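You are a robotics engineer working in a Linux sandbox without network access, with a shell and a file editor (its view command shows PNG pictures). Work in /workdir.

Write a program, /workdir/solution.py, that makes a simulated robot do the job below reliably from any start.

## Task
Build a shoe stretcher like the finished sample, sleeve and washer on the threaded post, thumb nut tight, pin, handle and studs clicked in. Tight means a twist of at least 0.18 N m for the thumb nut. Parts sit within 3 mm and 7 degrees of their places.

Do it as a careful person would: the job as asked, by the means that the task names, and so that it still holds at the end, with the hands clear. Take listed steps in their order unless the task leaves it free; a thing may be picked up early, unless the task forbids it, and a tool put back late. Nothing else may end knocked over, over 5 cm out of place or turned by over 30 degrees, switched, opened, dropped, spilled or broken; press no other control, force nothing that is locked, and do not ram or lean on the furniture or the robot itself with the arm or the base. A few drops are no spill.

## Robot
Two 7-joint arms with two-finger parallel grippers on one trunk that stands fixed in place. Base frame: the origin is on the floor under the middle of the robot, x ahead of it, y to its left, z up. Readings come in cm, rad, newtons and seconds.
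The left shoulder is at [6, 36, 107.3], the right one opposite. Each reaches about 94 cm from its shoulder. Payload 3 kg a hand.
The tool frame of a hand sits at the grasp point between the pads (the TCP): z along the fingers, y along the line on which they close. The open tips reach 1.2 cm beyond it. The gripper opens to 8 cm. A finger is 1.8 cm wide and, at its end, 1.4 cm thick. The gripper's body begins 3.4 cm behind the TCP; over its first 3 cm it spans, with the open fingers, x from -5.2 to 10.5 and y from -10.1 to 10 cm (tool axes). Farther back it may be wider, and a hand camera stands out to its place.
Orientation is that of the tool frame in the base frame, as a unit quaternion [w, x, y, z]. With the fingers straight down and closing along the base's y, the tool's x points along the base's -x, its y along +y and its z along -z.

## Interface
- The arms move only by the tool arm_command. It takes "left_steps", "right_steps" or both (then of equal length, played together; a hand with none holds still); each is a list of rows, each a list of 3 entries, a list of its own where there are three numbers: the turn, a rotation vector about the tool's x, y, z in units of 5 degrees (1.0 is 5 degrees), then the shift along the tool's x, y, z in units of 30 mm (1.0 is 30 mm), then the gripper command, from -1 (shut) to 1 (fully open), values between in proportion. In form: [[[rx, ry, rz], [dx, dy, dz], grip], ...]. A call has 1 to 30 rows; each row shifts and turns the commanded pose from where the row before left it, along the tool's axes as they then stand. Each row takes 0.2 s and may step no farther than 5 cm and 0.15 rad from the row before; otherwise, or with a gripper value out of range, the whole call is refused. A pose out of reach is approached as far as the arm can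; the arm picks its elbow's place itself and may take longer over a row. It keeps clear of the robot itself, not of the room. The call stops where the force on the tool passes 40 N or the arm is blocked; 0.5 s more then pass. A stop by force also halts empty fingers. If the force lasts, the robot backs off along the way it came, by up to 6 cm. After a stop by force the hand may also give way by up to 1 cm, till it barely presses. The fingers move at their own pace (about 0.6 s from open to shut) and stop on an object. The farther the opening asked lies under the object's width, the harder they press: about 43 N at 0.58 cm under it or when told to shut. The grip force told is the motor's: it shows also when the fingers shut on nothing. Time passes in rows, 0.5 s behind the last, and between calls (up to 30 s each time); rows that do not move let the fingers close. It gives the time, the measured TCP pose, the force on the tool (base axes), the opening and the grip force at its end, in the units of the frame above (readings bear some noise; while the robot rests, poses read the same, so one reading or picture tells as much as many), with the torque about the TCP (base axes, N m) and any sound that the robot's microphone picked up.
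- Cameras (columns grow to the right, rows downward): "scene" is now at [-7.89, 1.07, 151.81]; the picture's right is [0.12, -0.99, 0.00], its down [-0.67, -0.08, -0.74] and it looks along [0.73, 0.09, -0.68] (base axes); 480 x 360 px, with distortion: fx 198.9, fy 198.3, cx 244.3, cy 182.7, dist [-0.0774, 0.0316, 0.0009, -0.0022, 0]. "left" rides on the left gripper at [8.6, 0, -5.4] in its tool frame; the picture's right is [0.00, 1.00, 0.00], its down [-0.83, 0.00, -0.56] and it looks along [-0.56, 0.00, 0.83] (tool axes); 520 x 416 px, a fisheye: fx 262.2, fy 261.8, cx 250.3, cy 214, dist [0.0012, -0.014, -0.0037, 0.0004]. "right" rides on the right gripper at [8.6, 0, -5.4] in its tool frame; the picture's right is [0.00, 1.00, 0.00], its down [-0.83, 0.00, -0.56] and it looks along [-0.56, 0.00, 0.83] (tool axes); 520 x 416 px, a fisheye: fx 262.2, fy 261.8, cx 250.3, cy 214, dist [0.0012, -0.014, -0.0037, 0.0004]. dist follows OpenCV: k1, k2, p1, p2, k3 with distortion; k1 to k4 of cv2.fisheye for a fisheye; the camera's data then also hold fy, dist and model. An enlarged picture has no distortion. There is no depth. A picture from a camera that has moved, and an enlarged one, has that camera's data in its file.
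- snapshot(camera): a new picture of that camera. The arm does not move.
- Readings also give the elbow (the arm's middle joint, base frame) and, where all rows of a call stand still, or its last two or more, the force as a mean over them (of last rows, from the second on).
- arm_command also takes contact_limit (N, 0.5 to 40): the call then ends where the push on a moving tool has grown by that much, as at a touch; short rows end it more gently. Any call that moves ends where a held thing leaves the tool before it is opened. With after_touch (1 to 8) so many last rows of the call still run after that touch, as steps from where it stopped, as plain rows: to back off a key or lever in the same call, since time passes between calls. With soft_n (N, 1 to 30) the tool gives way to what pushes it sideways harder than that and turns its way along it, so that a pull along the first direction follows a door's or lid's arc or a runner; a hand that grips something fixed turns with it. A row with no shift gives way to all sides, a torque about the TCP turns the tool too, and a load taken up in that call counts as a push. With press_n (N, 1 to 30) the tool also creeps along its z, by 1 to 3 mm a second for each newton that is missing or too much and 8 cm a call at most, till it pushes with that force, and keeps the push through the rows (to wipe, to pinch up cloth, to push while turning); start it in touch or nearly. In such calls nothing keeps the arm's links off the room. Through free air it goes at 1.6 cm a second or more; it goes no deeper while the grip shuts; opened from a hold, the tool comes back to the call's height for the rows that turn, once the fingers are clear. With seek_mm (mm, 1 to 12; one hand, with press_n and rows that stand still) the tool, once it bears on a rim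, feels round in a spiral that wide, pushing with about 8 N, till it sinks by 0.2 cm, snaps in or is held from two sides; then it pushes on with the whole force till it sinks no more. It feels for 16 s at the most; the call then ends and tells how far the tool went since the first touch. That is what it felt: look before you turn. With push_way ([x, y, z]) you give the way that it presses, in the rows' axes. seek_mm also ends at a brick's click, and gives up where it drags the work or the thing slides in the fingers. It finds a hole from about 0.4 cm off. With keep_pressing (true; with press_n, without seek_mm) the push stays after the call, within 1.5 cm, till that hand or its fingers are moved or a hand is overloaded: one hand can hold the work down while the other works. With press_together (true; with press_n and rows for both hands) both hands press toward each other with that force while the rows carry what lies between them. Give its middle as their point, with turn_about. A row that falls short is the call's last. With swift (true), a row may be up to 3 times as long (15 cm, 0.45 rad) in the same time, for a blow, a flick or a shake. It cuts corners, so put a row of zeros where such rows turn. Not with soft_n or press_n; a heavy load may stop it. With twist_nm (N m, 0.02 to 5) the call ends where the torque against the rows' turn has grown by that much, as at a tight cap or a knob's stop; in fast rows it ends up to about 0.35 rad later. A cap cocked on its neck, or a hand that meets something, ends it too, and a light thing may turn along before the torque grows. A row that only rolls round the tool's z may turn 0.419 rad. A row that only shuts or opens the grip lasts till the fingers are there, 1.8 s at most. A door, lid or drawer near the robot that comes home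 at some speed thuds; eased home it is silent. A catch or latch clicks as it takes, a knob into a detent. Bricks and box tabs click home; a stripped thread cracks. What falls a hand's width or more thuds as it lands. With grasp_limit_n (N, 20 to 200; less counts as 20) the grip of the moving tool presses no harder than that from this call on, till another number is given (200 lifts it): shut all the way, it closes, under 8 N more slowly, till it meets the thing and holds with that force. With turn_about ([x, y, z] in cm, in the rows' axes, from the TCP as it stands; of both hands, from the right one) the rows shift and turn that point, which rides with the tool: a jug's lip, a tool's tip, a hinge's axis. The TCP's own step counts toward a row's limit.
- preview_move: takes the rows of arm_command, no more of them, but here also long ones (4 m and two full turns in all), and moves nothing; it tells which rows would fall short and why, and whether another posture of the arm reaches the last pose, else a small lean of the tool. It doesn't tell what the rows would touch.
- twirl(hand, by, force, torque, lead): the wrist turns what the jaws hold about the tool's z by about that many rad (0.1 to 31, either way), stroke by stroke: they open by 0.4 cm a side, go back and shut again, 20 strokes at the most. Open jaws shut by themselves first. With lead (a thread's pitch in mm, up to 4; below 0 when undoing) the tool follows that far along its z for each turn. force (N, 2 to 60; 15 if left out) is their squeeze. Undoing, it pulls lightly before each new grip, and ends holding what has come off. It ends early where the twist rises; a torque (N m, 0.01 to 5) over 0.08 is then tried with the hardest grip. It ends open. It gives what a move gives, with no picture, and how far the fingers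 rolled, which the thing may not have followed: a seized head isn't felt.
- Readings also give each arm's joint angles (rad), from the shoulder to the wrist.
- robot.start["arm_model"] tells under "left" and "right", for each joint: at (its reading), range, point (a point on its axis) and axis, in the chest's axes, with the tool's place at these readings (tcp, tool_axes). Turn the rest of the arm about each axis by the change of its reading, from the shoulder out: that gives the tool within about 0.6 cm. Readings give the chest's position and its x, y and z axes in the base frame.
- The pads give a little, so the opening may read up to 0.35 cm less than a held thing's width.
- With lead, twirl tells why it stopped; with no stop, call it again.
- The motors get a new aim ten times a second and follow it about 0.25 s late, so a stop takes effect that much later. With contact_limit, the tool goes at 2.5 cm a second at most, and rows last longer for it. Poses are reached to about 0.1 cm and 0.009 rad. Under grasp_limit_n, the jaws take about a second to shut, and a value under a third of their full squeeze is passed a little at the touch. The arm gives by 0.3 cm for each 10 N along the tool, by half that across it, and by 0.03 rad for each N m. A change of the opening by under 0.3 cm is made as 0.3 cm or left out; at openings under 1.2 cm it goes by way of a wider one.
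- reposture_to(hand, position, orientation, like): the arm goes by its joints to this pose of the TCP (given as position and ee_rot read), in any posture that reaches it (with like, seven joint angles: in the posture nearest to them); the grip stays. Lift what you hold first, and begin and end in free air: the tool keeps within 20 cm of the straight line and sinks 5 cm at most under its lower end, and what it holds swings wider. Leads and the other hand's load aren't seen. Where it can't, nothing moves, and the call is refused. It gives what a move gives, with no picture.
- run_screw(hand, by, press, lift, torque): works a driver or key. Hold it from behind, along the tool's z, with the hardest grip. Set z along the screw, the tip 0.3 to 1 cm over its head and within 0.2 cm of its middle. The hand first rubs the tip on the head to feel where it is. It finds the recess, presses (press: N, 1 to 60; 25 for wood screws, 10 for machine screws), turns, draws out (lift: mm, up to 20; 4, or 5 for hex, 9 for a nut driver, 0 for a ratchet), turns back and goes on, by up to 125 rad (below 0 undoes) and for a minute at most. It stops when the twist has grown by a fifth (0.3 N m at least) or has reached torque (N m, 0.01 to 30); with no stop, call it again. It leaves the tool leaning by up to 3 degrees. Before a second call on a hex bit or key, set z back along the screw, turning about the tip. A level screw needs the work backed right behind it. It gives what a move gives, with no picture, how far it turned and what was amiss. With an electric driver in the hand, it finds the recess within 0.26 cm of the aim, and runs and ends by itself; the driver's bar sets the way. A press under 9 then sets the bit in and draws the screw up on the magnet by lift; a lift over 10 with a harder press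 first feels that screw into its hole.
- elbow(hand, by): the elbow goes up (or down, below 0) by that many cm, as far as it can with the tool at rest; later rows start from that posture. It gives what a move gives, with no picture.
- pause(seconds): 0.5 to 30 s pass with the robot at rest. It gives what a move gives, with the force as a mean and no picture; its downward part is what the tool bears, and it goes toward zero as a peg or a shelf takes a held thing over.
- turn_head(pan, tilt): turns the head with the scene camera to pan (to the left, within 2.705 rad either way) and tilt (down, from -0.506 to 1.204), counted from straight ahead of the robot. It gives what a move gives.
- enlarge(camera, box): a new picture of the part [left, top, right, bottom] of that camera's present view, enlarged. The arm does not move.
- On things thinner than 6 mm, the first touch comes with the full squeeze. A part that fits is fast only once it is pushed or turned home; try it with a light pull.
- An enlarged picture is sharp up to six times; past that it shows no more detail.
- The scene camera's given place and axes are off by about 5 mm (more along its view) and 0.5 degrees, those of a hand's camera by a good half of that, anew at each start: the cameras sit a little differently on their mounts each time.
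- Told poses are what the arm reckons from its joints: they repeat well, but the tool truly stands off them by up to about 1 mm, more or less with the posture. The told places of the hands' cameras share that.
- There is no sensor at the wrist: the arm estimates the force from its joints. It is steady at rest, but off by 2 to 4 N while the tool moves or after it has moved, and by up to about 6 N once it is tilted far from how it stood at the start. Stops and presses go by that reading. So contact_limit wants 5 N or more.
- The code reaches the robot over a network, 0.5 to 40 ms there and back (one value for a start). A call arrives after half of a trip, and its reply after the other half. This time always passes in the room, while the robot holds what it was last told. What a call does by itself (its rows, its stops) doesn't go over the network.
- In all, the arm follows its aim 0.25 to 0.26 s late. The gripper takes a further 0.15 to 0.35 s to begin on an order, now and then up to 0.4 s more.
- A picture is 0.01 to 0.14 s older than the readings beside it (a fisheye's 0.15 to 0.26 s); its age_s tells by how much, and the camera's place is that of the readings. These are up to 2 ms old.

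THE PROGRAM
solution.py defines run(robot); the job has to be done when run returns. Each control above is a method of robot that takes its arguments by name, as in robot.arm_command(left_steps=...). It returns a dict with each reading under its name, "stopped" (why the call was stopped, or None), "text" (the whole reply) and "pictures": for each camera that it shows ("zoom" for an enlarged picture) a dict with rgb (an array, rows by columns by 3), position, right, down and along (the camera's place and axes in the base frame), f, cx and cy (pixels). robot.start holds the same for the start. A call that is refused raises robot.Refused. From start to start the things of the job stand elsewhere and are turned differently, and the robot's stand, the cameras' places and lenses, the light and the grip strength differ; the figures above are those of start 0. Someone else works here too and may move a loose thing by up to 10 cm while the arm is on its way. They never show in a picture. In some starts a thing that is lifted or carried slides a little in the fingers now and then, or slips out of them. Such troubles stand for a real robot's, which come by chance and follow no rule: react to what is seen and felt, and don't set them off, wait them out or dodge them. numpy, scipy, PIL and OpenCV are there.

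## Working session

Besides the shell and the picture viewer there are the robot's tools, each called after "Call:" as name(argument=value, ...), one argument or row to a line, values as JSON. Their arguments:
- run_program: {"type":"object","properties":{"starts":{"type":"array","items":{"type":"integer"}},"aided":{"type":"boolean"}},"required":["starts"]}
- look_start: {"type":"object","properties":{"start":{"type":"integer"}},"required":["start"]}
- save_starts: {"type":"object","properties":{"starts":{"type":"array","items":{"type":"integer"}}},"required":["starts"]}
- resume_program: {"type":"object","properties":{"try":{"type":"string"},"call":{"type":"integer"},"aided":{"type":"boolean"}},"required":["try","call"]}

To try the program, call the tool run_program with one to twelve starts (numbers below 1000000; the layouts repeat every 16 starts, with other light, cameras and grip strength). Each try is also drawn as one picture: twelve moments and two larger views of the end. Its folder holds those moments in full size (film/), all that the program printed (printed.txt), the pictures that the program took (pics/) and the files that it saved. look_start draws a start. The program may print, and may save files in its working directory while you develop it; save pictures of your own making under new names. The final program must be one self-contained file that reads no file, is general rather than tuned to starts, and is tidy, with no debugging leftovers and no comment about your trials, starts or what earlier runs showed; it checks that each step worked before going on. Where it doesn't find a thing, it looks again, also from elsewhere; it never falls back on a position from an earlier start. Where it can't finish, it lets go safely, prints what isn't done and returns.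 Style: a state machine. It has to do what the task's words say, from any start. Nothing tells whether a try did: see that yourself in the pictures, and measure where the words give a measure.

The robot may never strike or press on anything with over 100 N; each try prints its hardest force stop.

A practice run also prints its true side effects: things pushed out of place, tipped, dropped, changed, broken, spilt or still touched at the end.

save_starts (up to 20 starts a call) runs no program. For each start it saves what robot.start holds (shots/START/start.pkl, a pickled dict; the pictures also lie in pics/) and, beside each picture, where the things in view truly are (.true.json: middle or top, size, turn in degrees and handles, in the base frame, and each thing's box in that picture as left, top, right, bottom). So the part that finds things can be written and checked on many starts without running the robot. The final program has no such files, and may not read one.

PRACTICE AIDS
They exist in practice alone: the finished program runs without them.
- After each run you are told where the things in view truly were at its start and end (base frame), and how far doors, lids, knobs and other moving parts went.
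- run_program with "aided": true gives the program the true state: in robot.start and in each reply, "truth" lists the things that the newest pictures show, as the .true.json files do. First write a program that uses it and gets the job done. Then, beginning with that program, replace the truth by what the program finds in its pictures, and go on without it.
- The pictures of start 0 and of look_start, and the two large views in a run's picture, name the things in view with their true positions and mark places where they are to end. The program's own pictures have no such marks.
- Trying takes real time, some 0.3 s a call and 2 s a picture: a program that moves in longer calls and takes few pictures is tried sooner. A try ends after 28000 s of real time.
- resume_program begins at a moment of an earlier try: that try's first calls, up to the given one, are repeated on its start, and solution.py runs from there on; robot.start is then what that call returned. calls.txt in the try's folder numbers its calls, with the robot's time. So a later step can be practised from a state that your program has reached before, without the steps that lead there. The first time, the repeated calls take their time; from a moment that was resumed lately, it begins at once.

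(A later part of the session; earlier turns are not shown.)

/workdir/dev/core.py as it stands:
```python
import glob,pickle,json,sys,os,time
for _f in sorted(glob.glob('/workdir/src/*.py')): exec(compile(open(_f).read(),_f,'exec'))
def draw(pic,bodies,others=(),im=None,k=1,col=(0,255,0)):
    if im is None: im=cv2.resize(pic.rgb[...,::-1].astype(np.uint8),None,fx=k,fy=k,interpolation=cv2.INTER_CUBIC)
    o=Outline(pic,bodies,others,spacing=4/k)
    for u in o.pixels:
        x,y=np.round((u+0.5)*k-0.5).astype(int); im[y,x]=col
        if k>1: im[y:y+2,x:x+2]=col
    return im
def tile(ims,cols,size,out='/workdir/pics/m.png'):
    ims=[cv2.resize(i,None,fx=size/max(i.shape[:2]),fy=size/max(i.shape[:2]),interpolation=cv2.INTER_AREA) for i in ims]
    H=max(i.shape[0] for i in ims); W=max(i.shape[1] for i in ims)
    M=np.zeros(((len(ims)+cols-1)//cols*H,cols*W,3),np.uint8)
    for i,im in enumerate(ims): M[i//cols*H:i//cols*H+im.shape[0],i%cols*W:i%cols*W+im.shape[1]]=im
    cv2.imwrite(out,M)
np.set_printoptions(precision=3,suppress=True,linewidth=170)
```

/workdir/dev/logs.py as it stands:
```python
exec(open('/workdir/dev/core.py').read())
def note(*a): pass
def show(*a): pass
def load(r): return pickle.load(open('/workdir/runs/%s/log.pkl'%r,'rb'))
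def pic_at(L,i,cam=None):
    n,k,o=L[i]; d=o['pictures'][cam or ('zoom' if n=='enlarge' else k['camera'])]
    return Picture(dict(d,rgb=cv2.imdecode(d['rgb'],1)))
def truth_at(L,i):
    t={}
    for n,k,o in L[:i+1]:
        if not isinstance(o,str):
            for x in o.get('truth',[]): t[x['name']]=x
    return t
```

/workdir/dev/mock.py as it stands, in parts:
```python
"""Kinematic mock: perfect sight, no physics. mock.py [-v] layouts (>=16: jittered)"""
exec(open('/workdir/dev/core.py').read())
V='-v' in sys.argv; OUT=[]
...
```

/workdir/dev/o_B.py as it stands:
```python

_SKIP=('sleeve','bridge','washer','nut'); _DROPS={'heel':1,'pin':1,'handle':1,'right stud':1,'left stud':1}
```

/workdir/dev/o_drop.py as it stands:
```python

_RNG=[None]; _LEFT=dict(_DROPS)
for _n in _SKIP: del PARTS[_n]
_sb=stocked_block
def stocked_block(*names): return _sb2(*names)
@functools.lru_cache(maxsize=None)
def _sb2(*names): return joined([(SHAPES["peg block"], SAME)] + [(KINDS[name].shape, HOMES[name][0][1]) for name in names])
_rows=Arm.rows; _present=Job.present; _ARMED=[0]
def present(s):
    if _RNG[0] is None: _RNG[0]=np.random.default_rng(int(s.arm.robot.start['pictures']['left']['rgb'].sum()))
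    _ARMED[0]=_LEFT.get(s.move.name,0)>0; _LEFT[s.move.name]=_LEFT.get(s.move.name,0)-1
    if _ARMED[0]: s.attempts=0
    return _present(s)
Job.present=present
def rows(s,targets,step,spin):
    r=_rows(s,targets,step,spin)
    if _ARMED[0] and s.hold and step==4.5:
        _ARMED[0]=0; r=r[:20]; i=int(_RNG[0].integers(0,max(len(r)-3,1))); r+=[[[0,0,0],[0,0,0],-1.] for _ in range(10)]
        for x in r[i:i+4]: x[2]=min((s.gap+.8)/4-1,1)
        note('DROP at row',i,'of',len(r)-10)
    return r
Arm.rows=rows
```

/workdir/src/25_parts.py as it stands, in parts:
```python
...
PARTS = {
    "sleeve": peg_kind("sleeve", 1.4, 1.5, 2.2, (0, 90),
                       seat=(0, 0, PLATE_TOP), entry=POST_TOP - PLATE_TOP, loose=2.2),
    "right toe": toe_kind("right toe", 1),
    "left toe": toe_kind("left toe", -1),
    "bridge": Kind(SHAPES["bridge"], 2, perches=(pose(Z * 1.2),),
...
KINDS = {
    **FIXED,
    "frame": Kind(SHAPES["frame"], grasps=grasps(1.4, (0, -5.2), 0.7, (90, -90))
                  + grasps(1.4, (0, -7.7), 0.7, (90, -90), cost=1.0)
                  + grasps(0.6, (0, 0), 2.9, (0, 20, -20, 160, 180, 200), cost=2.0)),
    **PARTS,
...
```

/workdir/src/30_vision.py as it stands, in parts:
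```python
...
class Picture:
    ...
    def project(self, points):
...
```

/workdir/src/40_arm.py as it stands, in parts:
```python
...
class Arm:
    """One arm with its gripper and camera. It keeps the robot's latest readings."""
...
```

Call:
run_program(
  starts=[1,2,5,7,13,14],
  aided=true,
)

```text
start 1: the program ran to its end; ended at 36 s after 49 calls; force stops 0; side effects: none; picture: runs/026_start1/film.png
truly, at the start (base frame, cm): stretcher frame middle [71.3, -7.8, 78.4], turned -6.0 degrees; spreader sleeve middle [63.2, 5.6, 77.3], turned 151.0 degrees; left toe half middle [69.7, 13.2, 77.4], turned 7.0 degrees; right toe half middle [78.1, 16.5, 77.4], turned -11.0 degrees; bridge plate middle [68.1, -34.7, 77.4], turned -99.0 degrees; washer middle [62.6, -23.4, 79.0], turned -88.0 degrees; stretcher heel middle [78.2, -45.6, 78.0], turned -160.0 degrees; thumb nut middle [68.1, -45.7, 76.7], turned -159.0 degrees; lock pin middle [62.2, -10.2, 78.0], turned -88.0 degrees; stretcher handle middle [78.6, -21.5, 76.7], turned 5.0 degrees; pressure stud middle [61.9, -0.7, 78.4], turned -88.0 degrees; pressure stud middle [62.0, -5.4, 78.4], turned -88.0 degrees; peg block middle [62.3, -12.2, 77.4], turned -88.0 degrees; finished sample stretcher middle [86.0, 5.0, 78.8], turned 0.0 degrees; rest block middle [68.1, -34.7, 76.6], turned -99.0 degrees
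truly, at the end (base frame, cm): stretcher frame middle [71.3, -7.8, 78.4], turned -6.0 degrees; spreader sleeve middle [63.2, 5.6, 77.3], turned 151.0 degrees; left toe half middle [69.7, 13.2, 77.4], turned 7.0 degrees; right toe half middle [78.1, 16.5, 77.4], turned -11.0 degrees; bridge plate middle [68.1, -34.7, 77.4], turned -99.0 degrees; washer middle [62.6, -23.4, 79.0], turned -88.0 degrees; stretcher heel middle [78.2, -45.6, 78.0], turned -160.0 degrees; thumb nut middle [68.1, -45.7, 76.7], turned -159.0 degrees; lock pin middle [62.2, -10.2, 78.0], turned -88.0 degrees; stretcher handle middle [78.6, -21.5, 76.7], turned 5.0 degrees; pressure stud middle [61.9, -0.7, 78.4], turned -88.0 degrees; pressure stud middle [62.0, -5.4, 78.4], turned -88.0 degrees; rest block middle [68.1, -34.7, 76.6], turned -99.0 degrees; finished sample stretcher middle [86.0, 5.0, 78.8], turned 0.0 degrees; shoe box lid middle [100.1, -34.9, 99.8], turned -90.0 degrees; empty size 38 shoe box middle [100.1, -34.9, 98.3], turned -90.0 degrees
ate = state()
  File "solution.py", line 1882, in survey
    self.planner.choose_site()
    ~~~~~~~~~~~~~~~~~~~~~~~~^^
  File "solution.py", line 1637, in choose_site
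    self.site, least = None, effort(here, np.inf)
                             ~~~~~~^^^^^^^^^^^^^^
  File "solution.py", line 1623, in effort
    total = 0.0 if "heel" in bench.fitted else min(self.tightening_cost(site, fixed), 300)
                                                   ~~~~~~~~~~~~~~~~~~~~^^^^^^^^^^^^^
  File "solution.py", line 1549, in tightening_cost
    nut = PARTS["nut"]
          ~~~~~^^^^^^^
KeyError: 'nut'

[49 24s] real 89 s, cpu 16 s

start 2: the program ran to its end; ended at 31 s after 39 calls; force stops 0; side effects: none; picture: runs/026_start2/film.png
truly, at the start (base frame, cm): stretcher frame middle [67.2, -1.0, 78.4], turned 7.0 degrees; spreader sleeve middle [56.1, 19.5, 77.3], turned -6.0 degrees; left toe half middle [63.4, 23.4, 77.4], turned 0.0 degrees; right toe half middle [70.7, 22.8, 77.4], turned 26.0 degrees; bridge plate middle [56.5, -19.2, 77.4], turned -100.0 degrees; washer middle [59.6, -12.3, 79.0], turned -87.0 degrees; stretcher heel middle [67.4, -26.6, 78.0], turned -25.0 degrees; thumb nut middle [76.4, -19.7, 76.7], turned -6.0 degrees; lock pin middle [58.8, 0.9, 78.0], turned -87.0 degrees; stretcher handle middle [59.2, -5.6, 79.5], turned -87.0 degrees; pressure stud middle [58.3, 10.4, 78.4], turned -87.0 degrees; pressure stud middle [58.6, 5.7, 78.4], turned -87.0 degrees; rest block middle [56.5, -19.2, 76.6], turned -100.0 degrees; finished sample stretcher middle [81.0, 15.0, 78.8], turned 0.0 degrees; shoe box lid middle [95.1, -24.9, 99.8], turned -90.0 degrees; empty size 38 shoe box middle [95.1, -24.9, 98.3], turned -90.0 degrees
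truly, at the end (base frame, cm): stretcher frame middle [67.2, -1.0, 78.4], turned 7.0 degrees; spreader sleeve middle [56.1, 19.5, 77.3], turned -6.0 degrees; left toe half middle [63.4, 23.4, 77.4], turned 0.0 degrees; right toe half middle [70.7, 22.8, 77.4], turned 26.0 degrees; bridge plate middle [56.5, -19.2, 77.4], turned -100.0 degrees; washer middle [59.6, -12.3, 79.0], turned -87.0 degrees; stretcher heel middle [67.4, -26.6, 78.0], turned -25.0 degrees; thumb nut middle [76.4, -19.7, 76.7], turned -6.0 degrees; lock pin middle [58.8, 0.9, 78.0], turned -87.0 degrees; stretcher handle middle [59.2, -5.6, 79.5], turned -87.0 degrees; pressure stud middle [58.3, 10.4, 78.4], turned -87.0 degrees; pressure stud middle [58.6, 5.7, 78.4], turned -87.0 degrees; finished sample stretcher middle [81.0, 15.0, 78.8], turned 0.0 degrees; rest block middle [56.5, -19.2, 76.6], turned -100.0 degrees; shoe box lid middle [95.1, -24.9, 99.8], turned -90.0 degrees; empty size 38 shoe box middle [95.1, -24.9, 98.3], turned -90.0 degrees
truly, parts that move: stapler arm turns from 0 (shut) to 9 (open) degrees: -0 at the start, -0 to -0 on the way, -0 at the end
ate = state()
  File "solution.py", line 1882, in survey
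    self.planner.choose_site()
    ~~~~~~~~~~~~~~~~~~~~~~~~^^
  File "solution.py", line 1637, in choose_site
    self.site, least = None, effort(here, np.inf)
                             ~~~~~~^^^^^^^^^^^^^^
  File "solution.py", line 1623, in effort
    total = 0.0 if "heel" in bench.fitted else min(self.tightening_cost(site, fixed), 300)
                                                   ~~~~~~~~~~~~~~~~~~~~^^^^^^^^^^^^^
  File "solution.py", line 1549, in tightening_cost
    nut = PARTS["nut"]
          ~~~~~^^^^^^^
KeyError: 'nut'

[39 25s] real 62 s, cpu 9 s

start 5: the program ran to its end; ended at 35 s after 53 calls; force stops 0; side effects: none; picture: runs/026_start5/film.png
truly, at the start (base frame, cm): stretcher frame middle [44.6, 9.3, 78.4], turned -3.0 degrees; spreader sleeve middle [53.8, 22.5, 77.3], turned -74.0 degrees; left toe half middle [41.9, 33.8, 77.4], turned -19.0 degrees; right toe half middle [52.6, 32.1, 77.4], turned -13.0 degrees; bridge plate middle [36.9, -10.4, 77.4], turned -105.0 degrees; washer middle [36.1, -3.5, 79.0], turned -94.0 degrees; stretcher heel middle [41.5, -28.0, 78.0], turned 22.0 degrees; thumb nut middle [43.0, -17.5, 76.7], turned 50.0 degrees; lock pin middle [37.1, 9.7, 78.0], turned -94.0 degrees; stretcher handle middle [50.6, -11.5, 76.7], turned 1.0 degrees; pressure stud middle [37.8, 19.1, 78.4], turned -94.0 degrees; pressure stud middle [37.4, 14.4, 78.4], turned -94.0 degrees; rest block middle [36.9, -10.4, 76.6], turned -105.0 degrees; shoe box lid middle [75.1, -14.9, 99.8], turned -90.0 degrees; empty size 38 shoe box middle [75.1, -14.9, 98.3], turned -90.0 degrees; finished sample stretcher middle [61.0, 25.0, 78.8], turned 0.0 degrees
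truly, at the end (base frame, cm): stretcher frame middle [44.6, 9.3, 78.4], turned -3.0 degrees; spreader sleeve middle [53.8, 22.5, 77.3], turned -74.0 degrees; left toe half middle [41.9, 33.8, 77.4], turned -19.0 degrees; right toe half middle [52.6, 32.1, 77.4], turned -13.0 degrees; bridge plate middle [36.9, -10.4, 77.4], turned -105.0 degrees; washer middle [36.1, -3.5, 79.0], turned -94.0 degrees; stretcher heel middle [41.5, -28.0, 78.0], turned 22.0 degrees; thumb nut middle [43.0, -17.5, 76.7], turned 50.0 degrees; lock pin middle [37.1, 9.7, 78.0], turned -94.0 degrees; stretcher handle middle [50.6, -11.5, 76.7], turned 1.0 degrees; pressure stud middle [37.8, 19.1, 78.4], turned -94.0 degrees; pressure stud middle [37.4, 14.4, 78.4], turned -94.0 degrees; rest block middle [36.9, -10.4, 76.6], turned -105.0 degrees; finished sample stretcher middle [61.0, 25.0, 78.8], turned 0.0 degrees; shoe box lid middle [75.1, -14.9, 99.8], turned -90.0 degrees; empty size 38 shoe box middle [75.1, -14.9, 98.3], turned -90.0 degrees
ate = state()
  File "solution.py", line 1882, in survey
    self.planner.choose_site()
    ~~~~~~~~~~~~~~~~~~~~~~~~^^
  File "solution.py", line 1637, in choose_site
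    self.site, least = None, effort(here, np.inf)
                             ~~~~~~^^^^^^^^^^^^^^
  File "solution.py", line 1623, in effort
    total = 0.0 if "heel" in bench.fitted else min(self.tightening_cost(site, fixed), 300)
                                                   ~~~~~~~~~~~~~~~~~~~~^^^^^^^^^^^^^
  File "solution.py", line 1549, in tightening_cost
    nut = PARTS["nut"]
          ~~~~~^^^^^^^
KeyError: 'nut'

[53 25s] real 98 s, cpu 13 s

start 7: the program ran to its end; ended at 36 s after 46 calls; force stops 0; side effects: none; picture: runs/026_start7/film.png
truly, at the start (base frame, cm): stretcher frame middle [76.9, 3.0, 78.4], turned -4.0 degrees; spreader sleeve middle [70.4, 0.8, 77.3], turned -152.0 degrees; left toe half middle [62.9, 22.4, 77.4], turned -12.0 degrees; right toe half middle [75.9, 24.7, 77.4], turned -4.0 degrees; bridge plate middle [69.7, -15.0, 77.4], turned -72.0 degrees; washer middle [63.2, -13.2, 79.0], turned -90.0 degrees; stretcher heel middle [72.2, -25.8, 78.0], turned -42.0 degrees; thumb nut middle [71.3, -34.7, 76.7], turned -31.0 degrees; lock pin middle [63.2, 0.0, 78.0], turned -90.0 degrees; stretcher handle middle [68.7, -8.0, 76.7], turned 92.0 degrees; pressure stud middle [63.2, 9.5, 78.4], turned -90.0 degrees; pressure stud middle [63.2, 4.8, 78.4], turned -90.0 degrees; rest block middle [69.7, -15.0, 76.6], turned -72.0 degrees; peg block middle [63.2, -2.0, 77.4], turned -90.0 degrees; finished sample stretcher middle [86.0, 15.0, 78.8], turned 0.0 degrees; shoe box lid middle [100.1, -24.9, 99.8], turned -90.0 degrees
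truly, at the end (base frame, cm): stretcher frame middle [76.9, 3.0, 78.4], turned -4.0 degrees; spreader sleeve middle [70.4, 0.8, 77.3], turned -152.0 degrees; left toe half middle [62.9, 22.4, 77.4], turned -12.0 degrees; right toe half middle [75.9, 24.7, 77.4], turned -4.0 degrees; bridge plate middle [69.7, -15.0, 77.4], turned -72.0 degrees; washer middle [63.2, -13.2, 79.0], turned -90.0 degrees; stretcher heel middle [72.2, -25.8, 78.0], turned -42.0 degrees; thumb nut middle [71.3, -34.7, 76.7], turned -31.0 degrees; lock pin middle [63.2, 0.0, 78.0], turned -90.0 degrees; stretcher handle middle [68.7, -8.0, 76.7], turned 92.0 degrees; pressure stud middle [63.2, 9.5, 78.4], turned -90.0 degrees; pressure stud middle [63.2, 4.8, 78.4], turned -90.0 degrees; rest block middle [69.7, -15.0, 76.6], turned -72.0 degrees; finished sample stretcher middle [86.0, 15.0, 78.8], turned 0.0 degrees; shoe box lid middle [100.1, -24.9, 99.8], turned -90.0 degrees; empty size 38 shoe box middle [100.1, -24.9, 98.3], turned -90.0 degrees
ate = state()
  File "solution.py", line 1882, in survey
    self.planner.choose_site()
    ~~~~~~~~~~~~~~~~~~~~~~~~^^
  File "solution.py", line 1637, in choose_site
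    self.site, least = None, effort(here, np.inf)
                             ~~~~~~^^^^^^^^^^^^^^
  File "solution.py", line 1623, in effort
    total = 0.0 if "heel" in bench.fitted else min(self.tightening_cost(site, fixed), 300)
                                                   ~~~~~~~~~~~~~~~~~~~~^^^^^^^^^^^^^
  File "solution.py", line 1549, in tightening_cost
    nut = PARTS["nut"]
          ~~~~~^^^^^^^
KeyError: 'nut'

[46 26s] real 84 s, cpu 13 s

start 13: the program ran to its end; ended at 40 s after 44 calls; force stops 0; side effects: none; picture: runs/026_start13/film.png
truly, at the start (base frame, cm): stretcher frame middle [74.5, 2.9, 78.4], turned -6.0 degrees; spreader sleeve middle [78.7, 20.0, 77.3], turned 113.0 degrees; left toe half middle [66.2, 26.6, 77.4], turned 19.0 degrees; right toe half middle [73.7, 25.1, 77.4], turned -1.0 degrees; bridge plate middle [67.5, -24.9, 77.4], turned -104.0 degrees; washer middle [64.0, -12.4, 79.0], turned -88.0 degrees; stretcher heel middle [71.0, -35.9, 78.0], turned -118.0 degrees; thumb nut middle [80.0, -17.0, 76.7], turned -124.0 degrees; lock pin middle [63.4, 0.8, 78.0], turned -88.0 degrees; stretcher handle middle [68.9, -7.3, 76.7], turned -113.0 degrees; pressure stud middle [63.0, 10.3, 78.4], turned -88.0 degrees; pressure stud middle [63.2, 5.6, 78.4], turned -88.0 degrees; rest block middle [67.5, -24.9, 76.6], turned -104.0 degrees; finished sample stretcher middle [86.0, 15.1, 78.8], turned 0.0 degrees; peg block middle [63.5, -1.2, 77.4], turned -88.0 degrees; shoe box lid middle [100.1, -24.9, 99.8], turned -90.0 degrees
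truly, at the end (base frame, cm): stretcher frame middle [74.5, 2.9, 78.4], turned -6.0 degrees; spreader sleeve middle [78.7, 20.0, 77.3], turned 113.0 degrees; left toe half middle [66.2, 26.6, 77.4], turned 19.0 degrees; right toe half middle [73.7, 25.1, 77.4], turned -1.0 degrees; bridge plate middle [67.5, -24.9, 77.4], turned -104.0 degrees; washer middle [64.0, -12.4, 79.0], turned -88.0 degrees; stretcher heel middle [71.0, -35.9, 78.0], turned -118.0 degrees; thumb nut middle [80.0, -17.0, 76.7], turned -124.0 degrees; lock pin middle [63.4, 0.8, 78.0], turned -88.0 degrees; stretcher handle middle [68.9, -7.3, 76.7], turned -113.0 degrees; pressure stud middle [63.0, 10.3, 78.4], turned -88.0 degrees; pressure stud middle [63.2, 5.6, 78.4], turned -88.0 degrees; rest block middle [67.5, -24.9, 76.6], turned -104.0 degrees; finished sample stretcher middle [86.0, 15.1, 78.8], turned 0.0 degrees; shoe box lid middle [100.1, -24.9, 99.8], turned -90.0 degrees; empty size 38 shoe box middle [100.1, -24.9, 98.3], turned -90.0 degrees
ate = state()
  File "solution.py", line 1882, in survey
    self.planner.choose_site()
    ~~~~~~~~~~~~~~~~~~~~~~~~^^
  File "solution.py", line 1637, in choose_site
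    self.site, least = None, effort(here, np.inf)
                             ~~~~~~^^^^^^^^^^^^^^
  File "solution.py", line 1623, in effort
    total = 0.0 if "heel" in bench.fitted else min(self.tightening_cost(site, fixed), 300)
                                                   ~~~~~~~~~~~~~~~~~~~~^^^^^^^^^^^^^
  File "solution.py", line 1549, in tightening_cost
    nut = PARTS["nut"]
          ~~~~~^^^^^^^
KeyError: 'nut'

[44 26s] real 89 s, cpu 18 s

start 14: the program ran to its end; ended at 35 s after 43 calls; force stops 0; side effects: none; picture: runs/026_start14/film.png
truly, at the start (base frame, cm): stretcher frame middle [60.4, 5.5, 78.4], turned 4.0 degrees; spreader sleeve middle [68.7, -5.5, 77.3], turned -52.0 degrees; left toe half middle [59.3, 30.3, 77.4], turned -6.0 degrees; right toe half middle [66.9, 28.1, 77.4], turned -11.0 degrees; bridge plate middle [52.5, -13.4, 77.4], turned -125.0 degrees; washer middle [53.0, 6.6, 79.0], turned -86.0 degrees; stretcher heel middle [61.2, -24.4, 78.0], turned -144.0 degrees; thumb nut middle [50.4, -22.9, 76.7], turned -176.0 degrees; lock pin middle [51.9, 19.8, 78.0], turned -86.0 degrees; stretcher handle middle [59.8, -13.3, 76.7], turned -10.0 degrees; pressure stud middle [51.2, 29.3, 78.4], turned -86.0 degrees; pressure stud middle [51.6, 24.6, 78.4], turned -86.0 degrees; peg block middle [52.1, 17.8, 77.4], turned -86.0 degrees; rest block middle [52.5, -13.4, 76.6], turned -125.0 degrees; shoe box lid middle [90.1, -14.9, 99.8], turned -90.0 degrees; finished sample stretcher middle [76.0, 25.1, 78.8], turned 0.0 degrees
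truly, at the end (base frame, cm): stretcher frame middle [60.4, 5.5, 78.4], turned 4.0 degrees; spreader sleeve middle [68.7, -5.5, 77.3], turned -52.0 degrees; left toe half middle [59.3, 30.3, 77.4], turned -6.0 degrees; right toe half middle [66.9, 28.1, 77.4], turned -11.0 degrees; bridge plate middle [52.5, -13.4, 77.4], turned -125.0 degrees; washer middle [53.0, 6.6, 79.0], turned -86.0 degrees; stretcher heel middle [61.2, -24.4, 78.0], turned -144.0 degrees; thumb nut middle [50.4, -22.9, 76.7], turned -176.0 degrees; lock pin middle [51.9, 19.8, 78.0], turned -86.0 degrees; stretcher handle middle [59.8, -13.3, 76.7], turned -10.0 degrees; pressure stud middle [51.2, 29.3, 78.4], turned -86.0 degrees; pressure stud middle [51.6, 24.6, 78.4], turned -86.0 degrees; rest block middle [52.5, -13.4, 76.6], turned -125.0 degrees; finished sample stretcher middle [76.0, 25.1, 78.8], turned 0.0 degrees; peg block middle [52.1, 17.8, 77.4], turned -86.0 degrees; shoe box lid middle [90.1, -14.9, 99.8], turned -90.0 degrees
ate = state()
  File "solution.py", line 1882, in survey
    self.planner.choose_site()
    ~~~~~~~~~~~~~~~~~~~~~~~~^^
  File "solution.py", line 1637, in choose_site
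    self.site, least = None, effort(here, np.inf)
                             ~~~~~~^^^^^^^^^^^^^^
  File "solution.py", line 1623, in effort
    total = 0.0 if "heel" in bench.fitted else min(self.tightening_cost(site, fixed), 300)
                                                   ~~~~~~~~~~~~~~~~~~~~^^^^^^^^^^^^^
  File "solution.py", line 1549, in tightening_cost
    nut = PARTS["nut"]
          ~~~~~^^^^^^^
KeyError: 'nut'

[43 25s] real 80 s, cpu 14 s
```

```bash
cd /workdir && python3 - <<'EOF'
s=open('dev/o_drop.py').read()
s=s.replace("for _n in _SKIP: del PARTS[_n]\n","class _D(dict):\n    def __missing__(s,k): return KINDS[k]\nPARTS=_D({k:v for k,v in PARTS.items() if k not in _SKIP})\n")
a=s.index('_sb=stocked'); b=s.index('_rows=Arm.rows'); s=s[:a]+s[b:]
open('dev/o_drop.py','w').write(s)
s=open('dev/core.py').read()
s=s.replace("sorted(glob.glob('/workdir/src/*.py')):","sorted(glob.glob('/workdir/src/*.py'))+os.environ.get('OVER','').split():")
open('dev/core.py','w').write(s)
EOF
python3 build.py dev dev/o_B.py dev/o_drop.py && export OVER="dev/o_B.py dev/o_drop.py" && python3 dev/replay.py 025_start25 && python3 dev/mock.py 1
```

```text
2378 lines
UNKNOWN ATTR {'integers'}
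unused ['anchors', 'swing']
025_start25 sample .92, sample .99, peg block .98, frame .92, right toe .00, left toe .99, heel .96, bridge .97, rest block .00, right stud .00, left stud .00, handle .82, nut .99, sleeve .97, pin .89, washer .93, ('plan', 'frame', 'right')Traceback (most recent call last):
  File "/workdir/dev/mock.py", line 78, in <module>
    with contextlib.redirect_stdout(sys.stdout if V else io.StringIO()): R.job.run()
                                                                         ~~~~~~~~~^^
  File "/workdir/src/80_job.py", line 42, in run
    state = state()
  File "dev/o_drop.py", line 11, in present
    return _present(s)
  File "/workdir/src/80_job.py", line 147, in present
    self.locate_frame(self.observe(hover, self.frame_points(entrance, 4.5)), entrance[:3, 3])
                      ~~~~~~~~~~~~^^^^^^^^^^^^^^^^^^^^^^^^^^^^^^^^^^^^^^^^^
  File "/workdir/src/80_job.py", line 357, in observe
    self.arm.travel(T, self.bench.bodies(self.move.name if self.arm.hold else None))
    ~~~~~~~~~~~~~~~^^^^^^^^^^^^^^^^^^^^^^^^^^^^^^^^^^^^^^^^^^^^^^^^^^^^^^^^^^^^^^^^^
  File "/workdir/src/40_arm.py", line 172, in travel
    self.call("reposture_to", hand=self.side, position=high[:3, 3].tolist(),
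    ~~~~~~~~~^^^^^^^^^^^^^^^^^^^^^^^^^^^^^^^^^^^^^^^^^^^^^^^^^^^^^^^^^^^^^^^
              orientation=[w, x, y, z], like=posture.tolist())
              ^^^^^^^^^^^^^^^^^^^^^^^^^^^^^^^^^^^^^^^^^^^^^^^^
  File "/workdir/src/40_arm.py", line 69, in call
    reply = getattr(self.robot, control)(**arguments)
            ~~~~~~~^^^^^^^^^^^^^^^^^^^^^
AttributeError: 'Robot' object has no attribute 'reposture_to'
```

Call:
run_program(
  starts=[1,2,5,7,13,14],
  aided=true,
)

```text
start 1: the program ran to its end; ended at 424 s after 581 calls; force stops 0; side effects: none; picture: runs/027_start1/film.png
truly, at the start (base frame, cm): stretcher frame middle [71.3, -7.8, 78.4], turned -6.0 degrees; spreader sleeve middle [63.2, 5.6, 77.3], turned 151.0 degrees; left toe half middle [69.7, 13.2, 77.4], turned 7.0 degrees; right toe half middle [78.1, 16.5, 77.4], turned -11.0 degrees; bridge plate middle [68.1, -34.7, 77.4], turned -99.0 degrees; washer middle [62.6, -23.4, 79.0], turned -88.0 degrees; stretcher heel middle [78.2, -45.6, 78.0], turned -160.0 degrees; thumb nut middle [68.1, -45.7, 76.7], turned -159.0 degrees; lock pin middle [62.2, -10.2, 78.0], turned -88.0 degrees; stretcher handle middle [78.6, -21.5, 76.7], turned 5.0 degrees; pressure stud middle [61.9, -0.7, 78.4], turned -88.0 degrees; pressure stud middle [62.0, -5.4, 78.4], turned -88.0 degrees; peg block middle [62.3, -12.2, 77.4], turned -88.0 degrees; finished sample stretcher middle [86.0, 5.0, 78.8], turned 0.0 degrees; rest block middle [68.1, -34.7, 76.6], turned -99.0 degrees
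truly, at the end (base frame, cm): stretcher frame middle [71.2, -7.5, 78.4], turned -7.0 degrees; spreader sleeve middle [63.2, 5.6, 77.3], turned 151.0 degrees; left toe half middle [70.6, 3.7, 77.7], turned -7.0 degrees; right toe half middle [74.3, 3.3, 77.7], turned -6.0 degrees; bridge plate middle [68.0, -34.6, 77.4], turned -100.0 degrees; washer middle [62.6, -23.4, 79.0], turned -88.0 degrees; stretcher heel middle [70.5, -13.0, 78.0], turned -7.0 degrees; thumb nut middle [68.1, -45.7, 76.7], turned -159.0 degrees; lock pin middle [68.3, -3.9, 76.9], turned 148.0 degrees; stretcher handle middle [78.6, -21.5, 76.7], turned 5.0 degrees; pressure stud middle [61.9, -0.7, 78.4], turned -88.0 degrees; pressure stud middle [62.0, -5.4, 78.4], turned -88.0 degrees
truly, parts that move: stapler arm turns from 0 (shut) to 9 (open) degrees: -0 at the start, -0 to -0 on the way, -0 at the end
present: the part left the fingers
present: the part left the fingers
survey: not found: pin
survey: not found: pin
survey: not found: pin
survey: not found: pin
survey: not found: pin
survey: not found: pin
survey: not found: pin
survey: not found: pin
survey: not found: pin
survey: not found: pin
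survey: not found: pin
Not done: pin, handle, right stud, left stud
[581 424s] real 1040 s, cpu 175 s

start 2: the program ran to its end; ended at 417 s after 627 calls; force stops 0; side effects: none; picture: runs/027_start2/film.png
truly, at the start (base frame, cm): stretcher frame middle [67.2, -1.0, 78.4], turned 7.0 degrees; spreader sleeve middle [56.1, 19.5, 77.3], turned -6.0 degrees; left toe half middle [63.4, 23.4, 77.4], turned 0.0 degrees; right toe half middle [70.7, 22.8, 77.4], turned 26.0 degrees; bridge plate middle [56.5, -19.2, 77.4], turned -100.0 degrees; washer middle [59.6, -12.3, 79.0], turned -87.0 degrees; stretcher heel middle [67.4, -26.6, 78.0], turned -25.0 degrees; thumb nut middle [76.4, -19.7, 76.7], turned -6.0 degrees; lock pin middle [58.8, 0.9, 78.0], turned -87.0 degrees; stretcher handle middle [59.2, -5.6, 79.5], turned -87.0 degrees; pressure stud middle [58.3, 10.4, 78.4], turned -87.0 degrees; pressure stud middle [58.6, 5.7, 78.4], turned -87.0 degrees; rest block middle [56.5, -19.2, 76.6], turned -100.0 degrees; finished sample stretcher middle [81.0, 15.0, 78.8], turned 0.0 degrees; shoe box lid middle [95.1, -24.9, 99.8], turned -90.0 degrees; empty size 38 shoe box middle [95.1, -24.9, 98.3], turned -90.0 degrees
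truly, at the end (base frame, cm): stretcher frame middle [67.2, -0.8, 78.4], turned 6.0 degrees; spreader sleeve middle [56.1, 19.5, 77.3], turned -6.0 degrees; left toe half middle [64.3, 9.9, 77.7], turned 6.0 degrees; right toe half middle [67.9, 10.3, 77.7], turned 8.0 degrees; bridge plate middle [56.5, -19.2, 77.4], turned -100.0 degrees; washer middle [59.6, -12.3, 79.0], turned -87.0 degrees; stretcher heel middle [67.8, -6.3, 78.0], turned 6.0 degrees; thumb nut middle [76.4, -19.7, 76.7], turned -6.0 degrees; lock pin middle [62.8, 1.7, 76.7], turned -85.0 degrees; stretcher handle middle [59.2, -5.6, 79.5], turned -87.0 degrees; pressure stud middle [58.3, 10.4, 78.4], turned -87.0 degrees; pressure stud middle [58.6, 5.7, 78.4], turned -87.0 degrees
truly, parts that move: stapler arm turns from 0 (shut) to 9 (open) degrees: -0 at the start, -0 to -0 on the way, -0 at the end
present: the part left the fingers
present: the part left the fingers
survey: not found: pin
survey: not found: pin
survey: not found: pin
survey: not found: pin
survey: not found: pin
survey: not found: pin
survey: not found: pin
survey: not found: pin
survey: not found: pin
survey: not found: pin
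survey: not found: pin
Not done: pin, handle, right stud, left stud
[627 417s] real 1035 s, cpu 156 s

start 5: the program ran to its end; ended at 458 s after 690 calls; force stops 0; side effects: none; picture: runs/027_start5/film.png
truly, at the start (base frame, cm): stretcher frame middle [44.6, 9.3, 78.4], turned -3.0 degrees; spreader sleeve middle [53.8, 22.5, 77.3], turned -74.0 degrees; left toe half middle [41.9, 33.8, 77.4], turned -19.0 degrees; right toe half middle [52.6, 32.1, 77.4], turned -13.0 degrees; bridge plate middle [36.9, -10.4, 77.4], turned -105.0 degrees; washer middle [36.1, -3.5, 79.0], turned -94.0 degrees; stretcher heel middle [41.5, -28.0, 78.0], turned 22.0 degrees; thumb nut middle [43.0, -17.5, 76.7], turned 50.0 degrees; lock pin middle [37.1, 9.7, 78.0], turned -94.0 degrees; stretcher handle middle [50.6, -11.5, 76.7], turned 1.0 degrees; pressure stud middle [37.8, 19.1, 78.4], turned -94.0 degrees; pressure stud middle [37.4, 14.4, 78.4], turned -94.0 degrees; rest block middle [36.9, -10.4, 76.6], turned -105.0 degrees; shoe box lid middle [75.1, -14.9, 99.8], turned -90.0 degrees; empty size 38 shoe box middle [75.1, -14.9, 98.3], turned -90.0 degrees; finished sample stretcher middle [61.0, 25.0, 78.8], turned 0.0 degrees
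truly, at the end (base frame, cm): stretcher frame middle [47.2, 16.4, 78.4], turned 0.0 degrees; spreader sleeve middle [53.8, 22.5, 77.3], turned -74.0 degrees; left toe half middle [45.3, 27.4, 77.7], turned 0.0 degrees; right toe half middle [48.9, 27.4, 77.7], turned 2.0 degrees; bridge plate middle [36.9, -10.4, 77.4], turned -105.0 degrees; washer middle [36.1, -3.5, 79.0], turned -94.0 degrees; stretcher heel middle [47.2, 10.9, 78.0], turned 0.0 degrees; thumb nut middle [41.8, -8.6, 76.7], turned 51.0 degrees; lock pin middle [46.0, 1.5, 76.9], turned -124.0 degrees; stretcher handle middle [50.6, -11.5, 76.7], turned 1.0 degrees; pressure stud middle [37.8, 19.1, 78.4], turned -94.0 degrees; pressure stud middle [37.4, 14.4, 78.4], turned -94.0 degrees; leather pump box lid middle [75.0, -55.1, 82.9], turned -93.0 degrees
truly, parts that move: stapler arm turns from 0 (shut) to 9 (open) degrees: -0 at the start, -0 to -0 on the way, -0 at the end
present: the part left the fingers
present: the part left the fingers
survey: not found: pin
survey: not found: pin
survey: not found: pin
survey: not found: pin
survey: not found: pin
survey: not found: pin
survey: not found: pin
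survey: not found: pin
survey: not found: pin
survey: not found: pin
survey: not found: pin
Not done: pin, handle, right stud, left stud
[690 458s] real 1206 s, cpu 179 s

start 7: the program ran to its end; ended at 426 s after 420 calls; force stops 0; side effects: none; picture: runs/027_start7/film.png
truly, at the start (base frame, cm): stretcher frame middle [76.9, 3.0, 78.4], turned -4.0 degrees; spreader sleeve middle [70.4, 0.8, 77.3], turned -152.0 degrees; left toe half middle [62.9, 22.4, 77.4], turned -12.0 degrees; right toe half middle [75.9, 24.7, 77.4], turned -4.0 degrees; bridge plate middle [69.7, -15.0, 77.4], turned -72.0 degrees; washer middle [63.2, -13.2, 79.0], turned -90.0 degrees; stretcher heel middle [72.2, -25.8, 78.0], turned -42.0 degrees; thumb nut middle [71.3, -34.7, 76.7], turned -31.0 degrees; lock pin middle [63.2, 0.0, 78.0], turned -90.0 degrees; stretcher handle middle [68.7, -8.0, 76.7], turned 92.0 degrees; pressure stud middle [63.2, 9.5, 78.4], turned -90.0 degrees; pressure stud middle [63.2, 4.8, 78.4], turned -90.0 degrees; rest block middle [69.7, -15.0, 76.6], turned -72.0 degrees; peg block middle [63.2, -2.0, 77.4], turned -90.0 degrees; finished sample stretcher middle [86.0, 15.0, 78.8], turned 0.0 degrees; shoe box lid middle [100.1, -24.9, 99.8], turned -90.0 degrees
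truly, at the end (base frame, cm): stretcher frame middle [77.0, 3.0, 78.4], turned -6.0 degrees; spreader sleeve middle [70.4, 0.8, 77.3], turned -152.0 degrees; left toe half middle [76.2, 14.2, 77.7], turned -5.0 degrees; right toe half middle [79.8, 13.8, 77.7], turned -4.0 degrees; bridge plate middle [69.7, -15.0, 77.4], turned -72.0 degrees; washer middle [63.2, -13.2, 79.0], turned -90.0 degrees; stretcher heel middle [80.5, -20.0, 78.0], turned 143.0 degrees; thumb nut middle [71.3, -34.7, 76.7], turned -31.0 degrees; lock pin middle [63.2, 0.0, 78.0], turned -90.0 degrees; stretcher handle middle [68.7, -8.0, 76.7], turned 92.0 degrees; pressure stud middle [63.2, 9.5, 78.4], turned -90.0 degrees; pressure stud middle [63.2, 4.8, 78.4], turned -90.0 degrees
truly, parts that move: stapler arm turns from 0 (shut) to 9 (open) degrees: -0 at the start, -0 to -0 on the way, -0 at the end
fetch: the heel is not where it was expected
present: the part left the fingers
survey: not found: heel
survey: not found: heel
survey: not found: heel
survey: not found: heel
survey: not found: heel
survey: not found: heel
survey: not found: heel
survey: not found: heel
survey: not found: heel
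survey: not found: heel
survey: not found: heel
Not done: heel, pin, handle, right stud, left stud
[420 426s] real 868 s, cpu 190 s

start 13: the program ran to its end; ended at 463 s after 615 calls; force stops 0; side effects: none; picture: runs/027_start13/film.png
truly, at the start (base frame, cm): stretcher frame middle [74.5, 2.9, 78.4], turned -6.0 degrees; spreader sleeve middle [78.7, 20.0, 77.3], turned 113.0 degrees; left toe half middle [66.2, 26.6, 77.4], turned 19.0 degrees; right toe half middle [73.7, 25.1, 77.4], turned -1.0 degrees; bridge plate middle [67.5, -24.9, 77.4], turned -104.0 degrees; washer middle [64.0, -12.4, 79.0], turned -88.0 degrees; stretcher heel middle [71.0, -35.9, 78.0], turned -118.0 degrees; thumb nut middle [80.0, -17.0, 76.7], turned -124.0 degrees; lock pin middle [63.4, 0.8, 78.0], turned -88.0 degrees; stretcher handle middle [68.9, -7.3, 76.7], turned -113.0 degrees; pressure stud middle [63.0, 10.3, 78.4], turned -88.0 degrees; pressure stud middle [63.2, 5.6, 78.4], turned -88.0 degrees; rest block middle [67.5, -24.9, 76.6], turned -104.0 degrees; finished sample stretcher middle [86.0, 15.1, 78.8], turned 0.0 degrees; peg block middle [63.5, -1.2, 77.4], turned -88.0 degrees; shoe box lid middle [100.1, -24.9, 99.8], turned -90.0 degrees
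truly, at the end (base frame, cm): stretcher frame middle [74.5, 3.1, 78.4], turned -6.0 degrees; spreader sleeve middle [78.7, 20.0, 77.3], turned 113.0 degrees; left toe half middle [73.9, 14.3, 77.7], turned -7.0 degrees; right toe half middle [77.5, 13.9, 77.7], turned -6.0 degrees; bridge plate middle [67.3, -24.8, 77.4], turned -103.0 degrees; washer middle [64.0, -12.4, 79.0], turned -88.0 degrees; stretcher heel middle [73.8, -2.4, 78.0], turned -6.0 degrees; thumb nut middle [80.0, -17.0, 76.7], turned -124.0 degrees; lock pin middle [66.8, 2.2, 76.9], turned -35.0 degrees; stretcher handle middle [69.0, -17.0, 76.7], turned -150.0 degrees; pressure stud middle [63.0, 10.3, 78.4], turned -88.0 degrees; pressure stud middle [63.2, 5.6, 78.4], turned -88.0 degrees
truly, parts that move: stapler arm turns from 0 (shut) to 9 (open) degrees: -0 at the start, -0 to -0 on the way, -0 at the end
present: the part left the fingers
present: the part left the fingers
survey: not found: pin
survey: not found: pin
survey: not found: pin
survey: not found: pin
survey: not found: pin
survey: not found: pin
survey: not found: pin
survey: not found: pin
survey: not found: pin
survey: not found: pin
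survey: not found: pin
Not done: pin, handle, right stud, left stud
[615 463s] real 1100 s, cpu 167 s

start 14: the program ran to its end; ended at 461 s after 596 calls; force stops 0; side effects: none; picture: runs/027_start14/film.png
truly, at the start (base frame, cm): stretcher frame middle [60.4, 5.5, 78.4], turned 4.0 degrees; spreader sleeve middle [68.7, -5.5, 77.3], turned -52.0 degrees; left toe half middle [59.3, 30.3, 77.4], turned -6.0 degrees; right toe half middle [66.9, 28.1, 77.4], turned -11.0 degrees; bridge plate middle [52.5, -13.4, 77.4], turned -125.0 degrees; washer middle [53.0, 6.6, 79.0], turned -86.0 degrees; stretcher heel middle [61.2, -24.4, 78.0], turned -144.0 degrees; thumb nut middle [50.4, -22.9, 76.7], turned -176.0 degrees; lock pin middle [51.9, 19.8, 78.0], turned -86.0 degrees; stretcher handle middle [59.8, -13.3, 76.7], turned -10.0 degrees; pressure stud middle [51.2, 29.3, 78.4], turned -86.0 degrees; pressure stud middle [51.6, 24.6, 78.4], turned -86.0 degrees; peg block middle [52.1, 17.8, 77.4], turned -86.0 degrees; rest block middle [52.5, -13.4, 76.6], turned -125.0 degrees; shoe box lid middle [90.1, -14.9, 99.8], turned -90.0 degrees; finished sample stretcher middle [76.0, 25.1, 78.8], turned 0.0 degrees
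truly, at the end (base frame, cm): stretcher frame middle [60.4, 5.6, 78.4], turned 3.0 degrees; spreader sleeve middle [68.7, -5.5, 77.3], turned -52.0 degrees; left toe half middle [57.9, 16.4, 77.7], turned 4.0 degrees; right toe half middle [61.6, 16.6, 77.7], turned 4.0 degrees; bridge plate middle [52.5, -13.4, 77.4], turned -125.0 degrees; washer middle [53.0, 6.6, 79.0], turned -86.0 degrees; stretcher heel middle [60.7, 0.1, 78.0], turned 3.0 degrees; thumb nut middle [50.4, -22.9, 76.7], turned -176.0 degrees; lock pin middle [55.7, 13.6, 76.7], turned 149.0 degrees; stretcher handle middle [65.0, -17.7, 76.7], turned -150.0 degrees; pressure stud middle [51.2, 29.3, 78.4], turned -86.0 degrees; pressure stud middle [51.6, 24.6, 78.4], turned -86.0 degrees
present: the part left the fingers
present: the part left the fingers
survey: not found: pin
survey: not found: pin
survey: not found: pin
survey: not found: pin
survey: not found: pin
survey: not found: pin
survey: not found: pin
survey: not found: pin
survey: not found: pin
survey: not found: pin
survey: not found: pin
Not done: pin, handle, right stud, left stud
[596 461s] real 1071 s, cpu 177 s
```

```bash
cd /workdir && python3 dev/brief.py $(ls runs | grep ^027)
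```

```text
--- 027_start1

52 23s right toe L0:0 s.94 h.98 f.92 h.96 D0.02 f.89 s.95 => 0.01/0.2
78 72s left toe L14:0 s.96 h.87 f.83 h.90 D-0.03 f.89 s.98 => 0.00/0.6
108 104s heel R23:0 s.93 h.99 !!the part left the fingers@124
153 147s heel R0:0 s.96 h.87 f.98 h.87 D0.16 f.97 s.95 => 0.01/0.2
180 197s pin R0:0 s.69 h.81 !!the part left the fingers@194 !!not found: pin@233 !!not found: pin@275 !!not found: pin@314 !!not found: pin@342 !!not found: pin@376 !!not found: pin@408 !!not found: pin@445 !!not found: pin@474 !!not found: pin@508 !!not found: pin@542 !!not found: pin@578 | 424s real 1040 s, cpu 175 s
--- 027_start13

45 26s right toe L0:0 s.97 h.93 f.94 h.92 D0.07 f.91 s.99 => 0.05/0.2
73 80s left toe L14:0 s.90 h.93 f.92 h.93 D-0.01 f.90 s.92 => -0.03/0.9
101 109s handle R13:0>70,-19 s.95 h.94 h.93 s.91
126 147s heel R0:0 s.89 h.85 !!the part left the fingers@138
162 179s heel R0:0 s.94 h.83 f.95 h.85 D0.18 f.95 s.91 => -0.03/0.5
189 224s pin R0:0 s.70 h.83 !!the part left the fingers@202 !!not found: pin@245 !!not found: pin@282 !!not found: pin@316 !!not found: pin@351 !!not found: pin@386 !!not found: pin@424 !!not found: pin@461 !!not found: pin@493 !!not found: pin@532 !!not found: pin@573 !!not found: pin@611 | 463s real 1100 s, cpu 167 s
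--- 027_start14

43 26s right toe L0:0 s.96 h.94 f.91 h.94 D0.06 f.87 s.99 => 0.05/0.3
73 76s left toe L14:0 s.96 h.95 f.84 h.89 D0.01 f.92 s.98 => 0.01/0.7
100 106s handle R16:0>64,-16 s.91 h.93 h.89 s.93
127 145s heel R0:0 s.96 h.87 !!the part left the fingers@139
165 178s heel R14:0 s.93 h.99 f.96 h.00 D0.22 f.92 s.99 => -0.02/0.3
191 220s pin R0:0 s.64 h.81 !!the part left the fingers@207 !!not found: pin@242 !!not found: pin@280 !!not found: pin@315 !!not found: pin@345 !!not found: pin@381 !!not found: pin@422 !!not found: pin@459 !!not found: pin@486 !!not found: pin@516 !!not found: pin@554 !!not found: pin@593 | 461s real 1071 s, cpu 177 s
--- 027_start2

39 24s right toe L0:0 s.96 h.93 f.93 h.86 D0.06 f.91 s.99 => 0.04/0.5
69 72s left toe L14:0 s.98 h.96 f.87 h.95 D0. f.80 s.99 => -0.00/1.0
94 102s heel R14:0 s.96 h.97 !!the part left the fingers@110
131 138s heel R14:0 s.96 h.00 f.95 h.00 D0.2 f.92 s.00 => -0.02/0.2
160 179s pin R0:0 s.65 h.75 !!the part left the fingers@172 !!not found: pin@213 !!not found: pin@262 !!not found: pin@297 !!not found: pin@333 !!not found: pin@376 !!not found: pin@428 !!not found: pin@463 !!not found: pin@497 !!not found: pin@536 !!not found: pin@587 !!not found: pin@623 | 417s real 1035 s, cpu 156 s
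--- 027_start5

52 26s right toe L1:0 s.98 h.96 f.92 h.96 D0.12 f.82 s.00 => 0.09/0.3
83 76s left toe R15:0 s.93 h.84 f.87 h.85 D-0.01 f.75 s.92 => -0.08/0.6
112 115s heel R4:0 s.96 h.91 !!the part left the fingers@124
147 146s frame L8:0>47,23 s.79 h.78 h.77 s.82
172 188s heel L7:0 s.91 h.89 f.88 h.85 D0.18 f.99 s.92 => -0.05/0.1
200 226s pin L1:0 s.65 h.79 !!the part left the fingers@212 !!not found: pin@258 !!not found: pin@305 !!not found: pin@345 !!not found: pin@388 !!not found: pin@431 !!not found: pin@475 !!not found: pin@516 !!not found: pin@561 !!not found: pin@602 !!not found: pin@645 !!not found: pin@686 | 458s real 1206 s, cpu 179 s
--- 027_start7

48 24s right toe L0:0 s.96 h.97 f.90 h.94 D0.11 f.89 s.98 => 0.07/0.2
78 73s left toe L14:0 s.97 h.94 f.89 h.94 D0.04 f.83 s.96 => -0.02/1.0
104 102s heel R14:0 s.51 !!the heel is not where it was expected@112
133 125s heel R27:0>70,-28 s.96 h.94 h.93 s.89
157 161s heel R14:0 s.93 h.99 !!the part left the fingers@169 !!not found: heel@196 !!not found: heel@217 !!not found: heel@239 !!not found: heel@260 !!not found: heel@285 !!not found: heel@306 !!not found: heel@328 !!not found: heel@349 !!not found: heel@374 !!not found: heel@395 !!not found: heel@417 | 426s real 868 s, cpu 190 s
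```

```bash
cd /workdir && cat > dev/crop.py <<'EOF'
"""crop.py name half run:call ... : crops of the whole pictures before that call round the true place"""
exec(open('/workdir/dev/logs.py').read())
ims=[]; name=sys.argv[1]; h=int(sys.argv[2])
for a in sys.argv[3:]:
    r,i=a.split(':'); L=load(r); i=int(i); t=[t for t in truth_at(L,i).values() if name in t['name']][0]; print(a,t['centre'],t['yaw'],t['tilt'])
    for j in [j for j in range(i,0,-1) if L[j][0]=='snapshot'][:2]:
        p=pic_at(L,j); u=p.project(np.array(t['centre'])); im=cv2.getRectSubPix(p.rgb[...,::-1].astype(np.uint8),(2*h,2*h),tuple(u.round().tolist())); ims.append(cv2.resize(im,(300,300),interpolation=cv2.INTER_CUBIC))
tile(ims,4,300)
EOF
python3 dev/crop.py "lock pin" 50 027_start1:233 027_start13:245 027_start14:242 027_start2:213 027_start5:258 027_start5:305; cp pics/m.png pics/m1.png; python3 dev/crop.py "heel" 100 027_start7:196 027_start7:217
```

```text
027_start1:233 [68.3, -3.9, 76.9] 148.0 92
027_start13:245 [66.8, 2.2, 76.9] -35.0 92
027_start14:242 [55.7, 13.6, 76.7] 149.0 78
027_start2:213 [62.8, 1.7, 76.7] -85.0 78
027_start5:258 [46.0, 1.5, 76.9] -124.0 92
027_start5:305 [46.0, 1.5, 76.9] -124.0 92
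027_start7:196 [80.5, -20.0, 78.0] 143.0 180
027_start7:217 [80.5, -20.0, 78.0] 143.0 180
```

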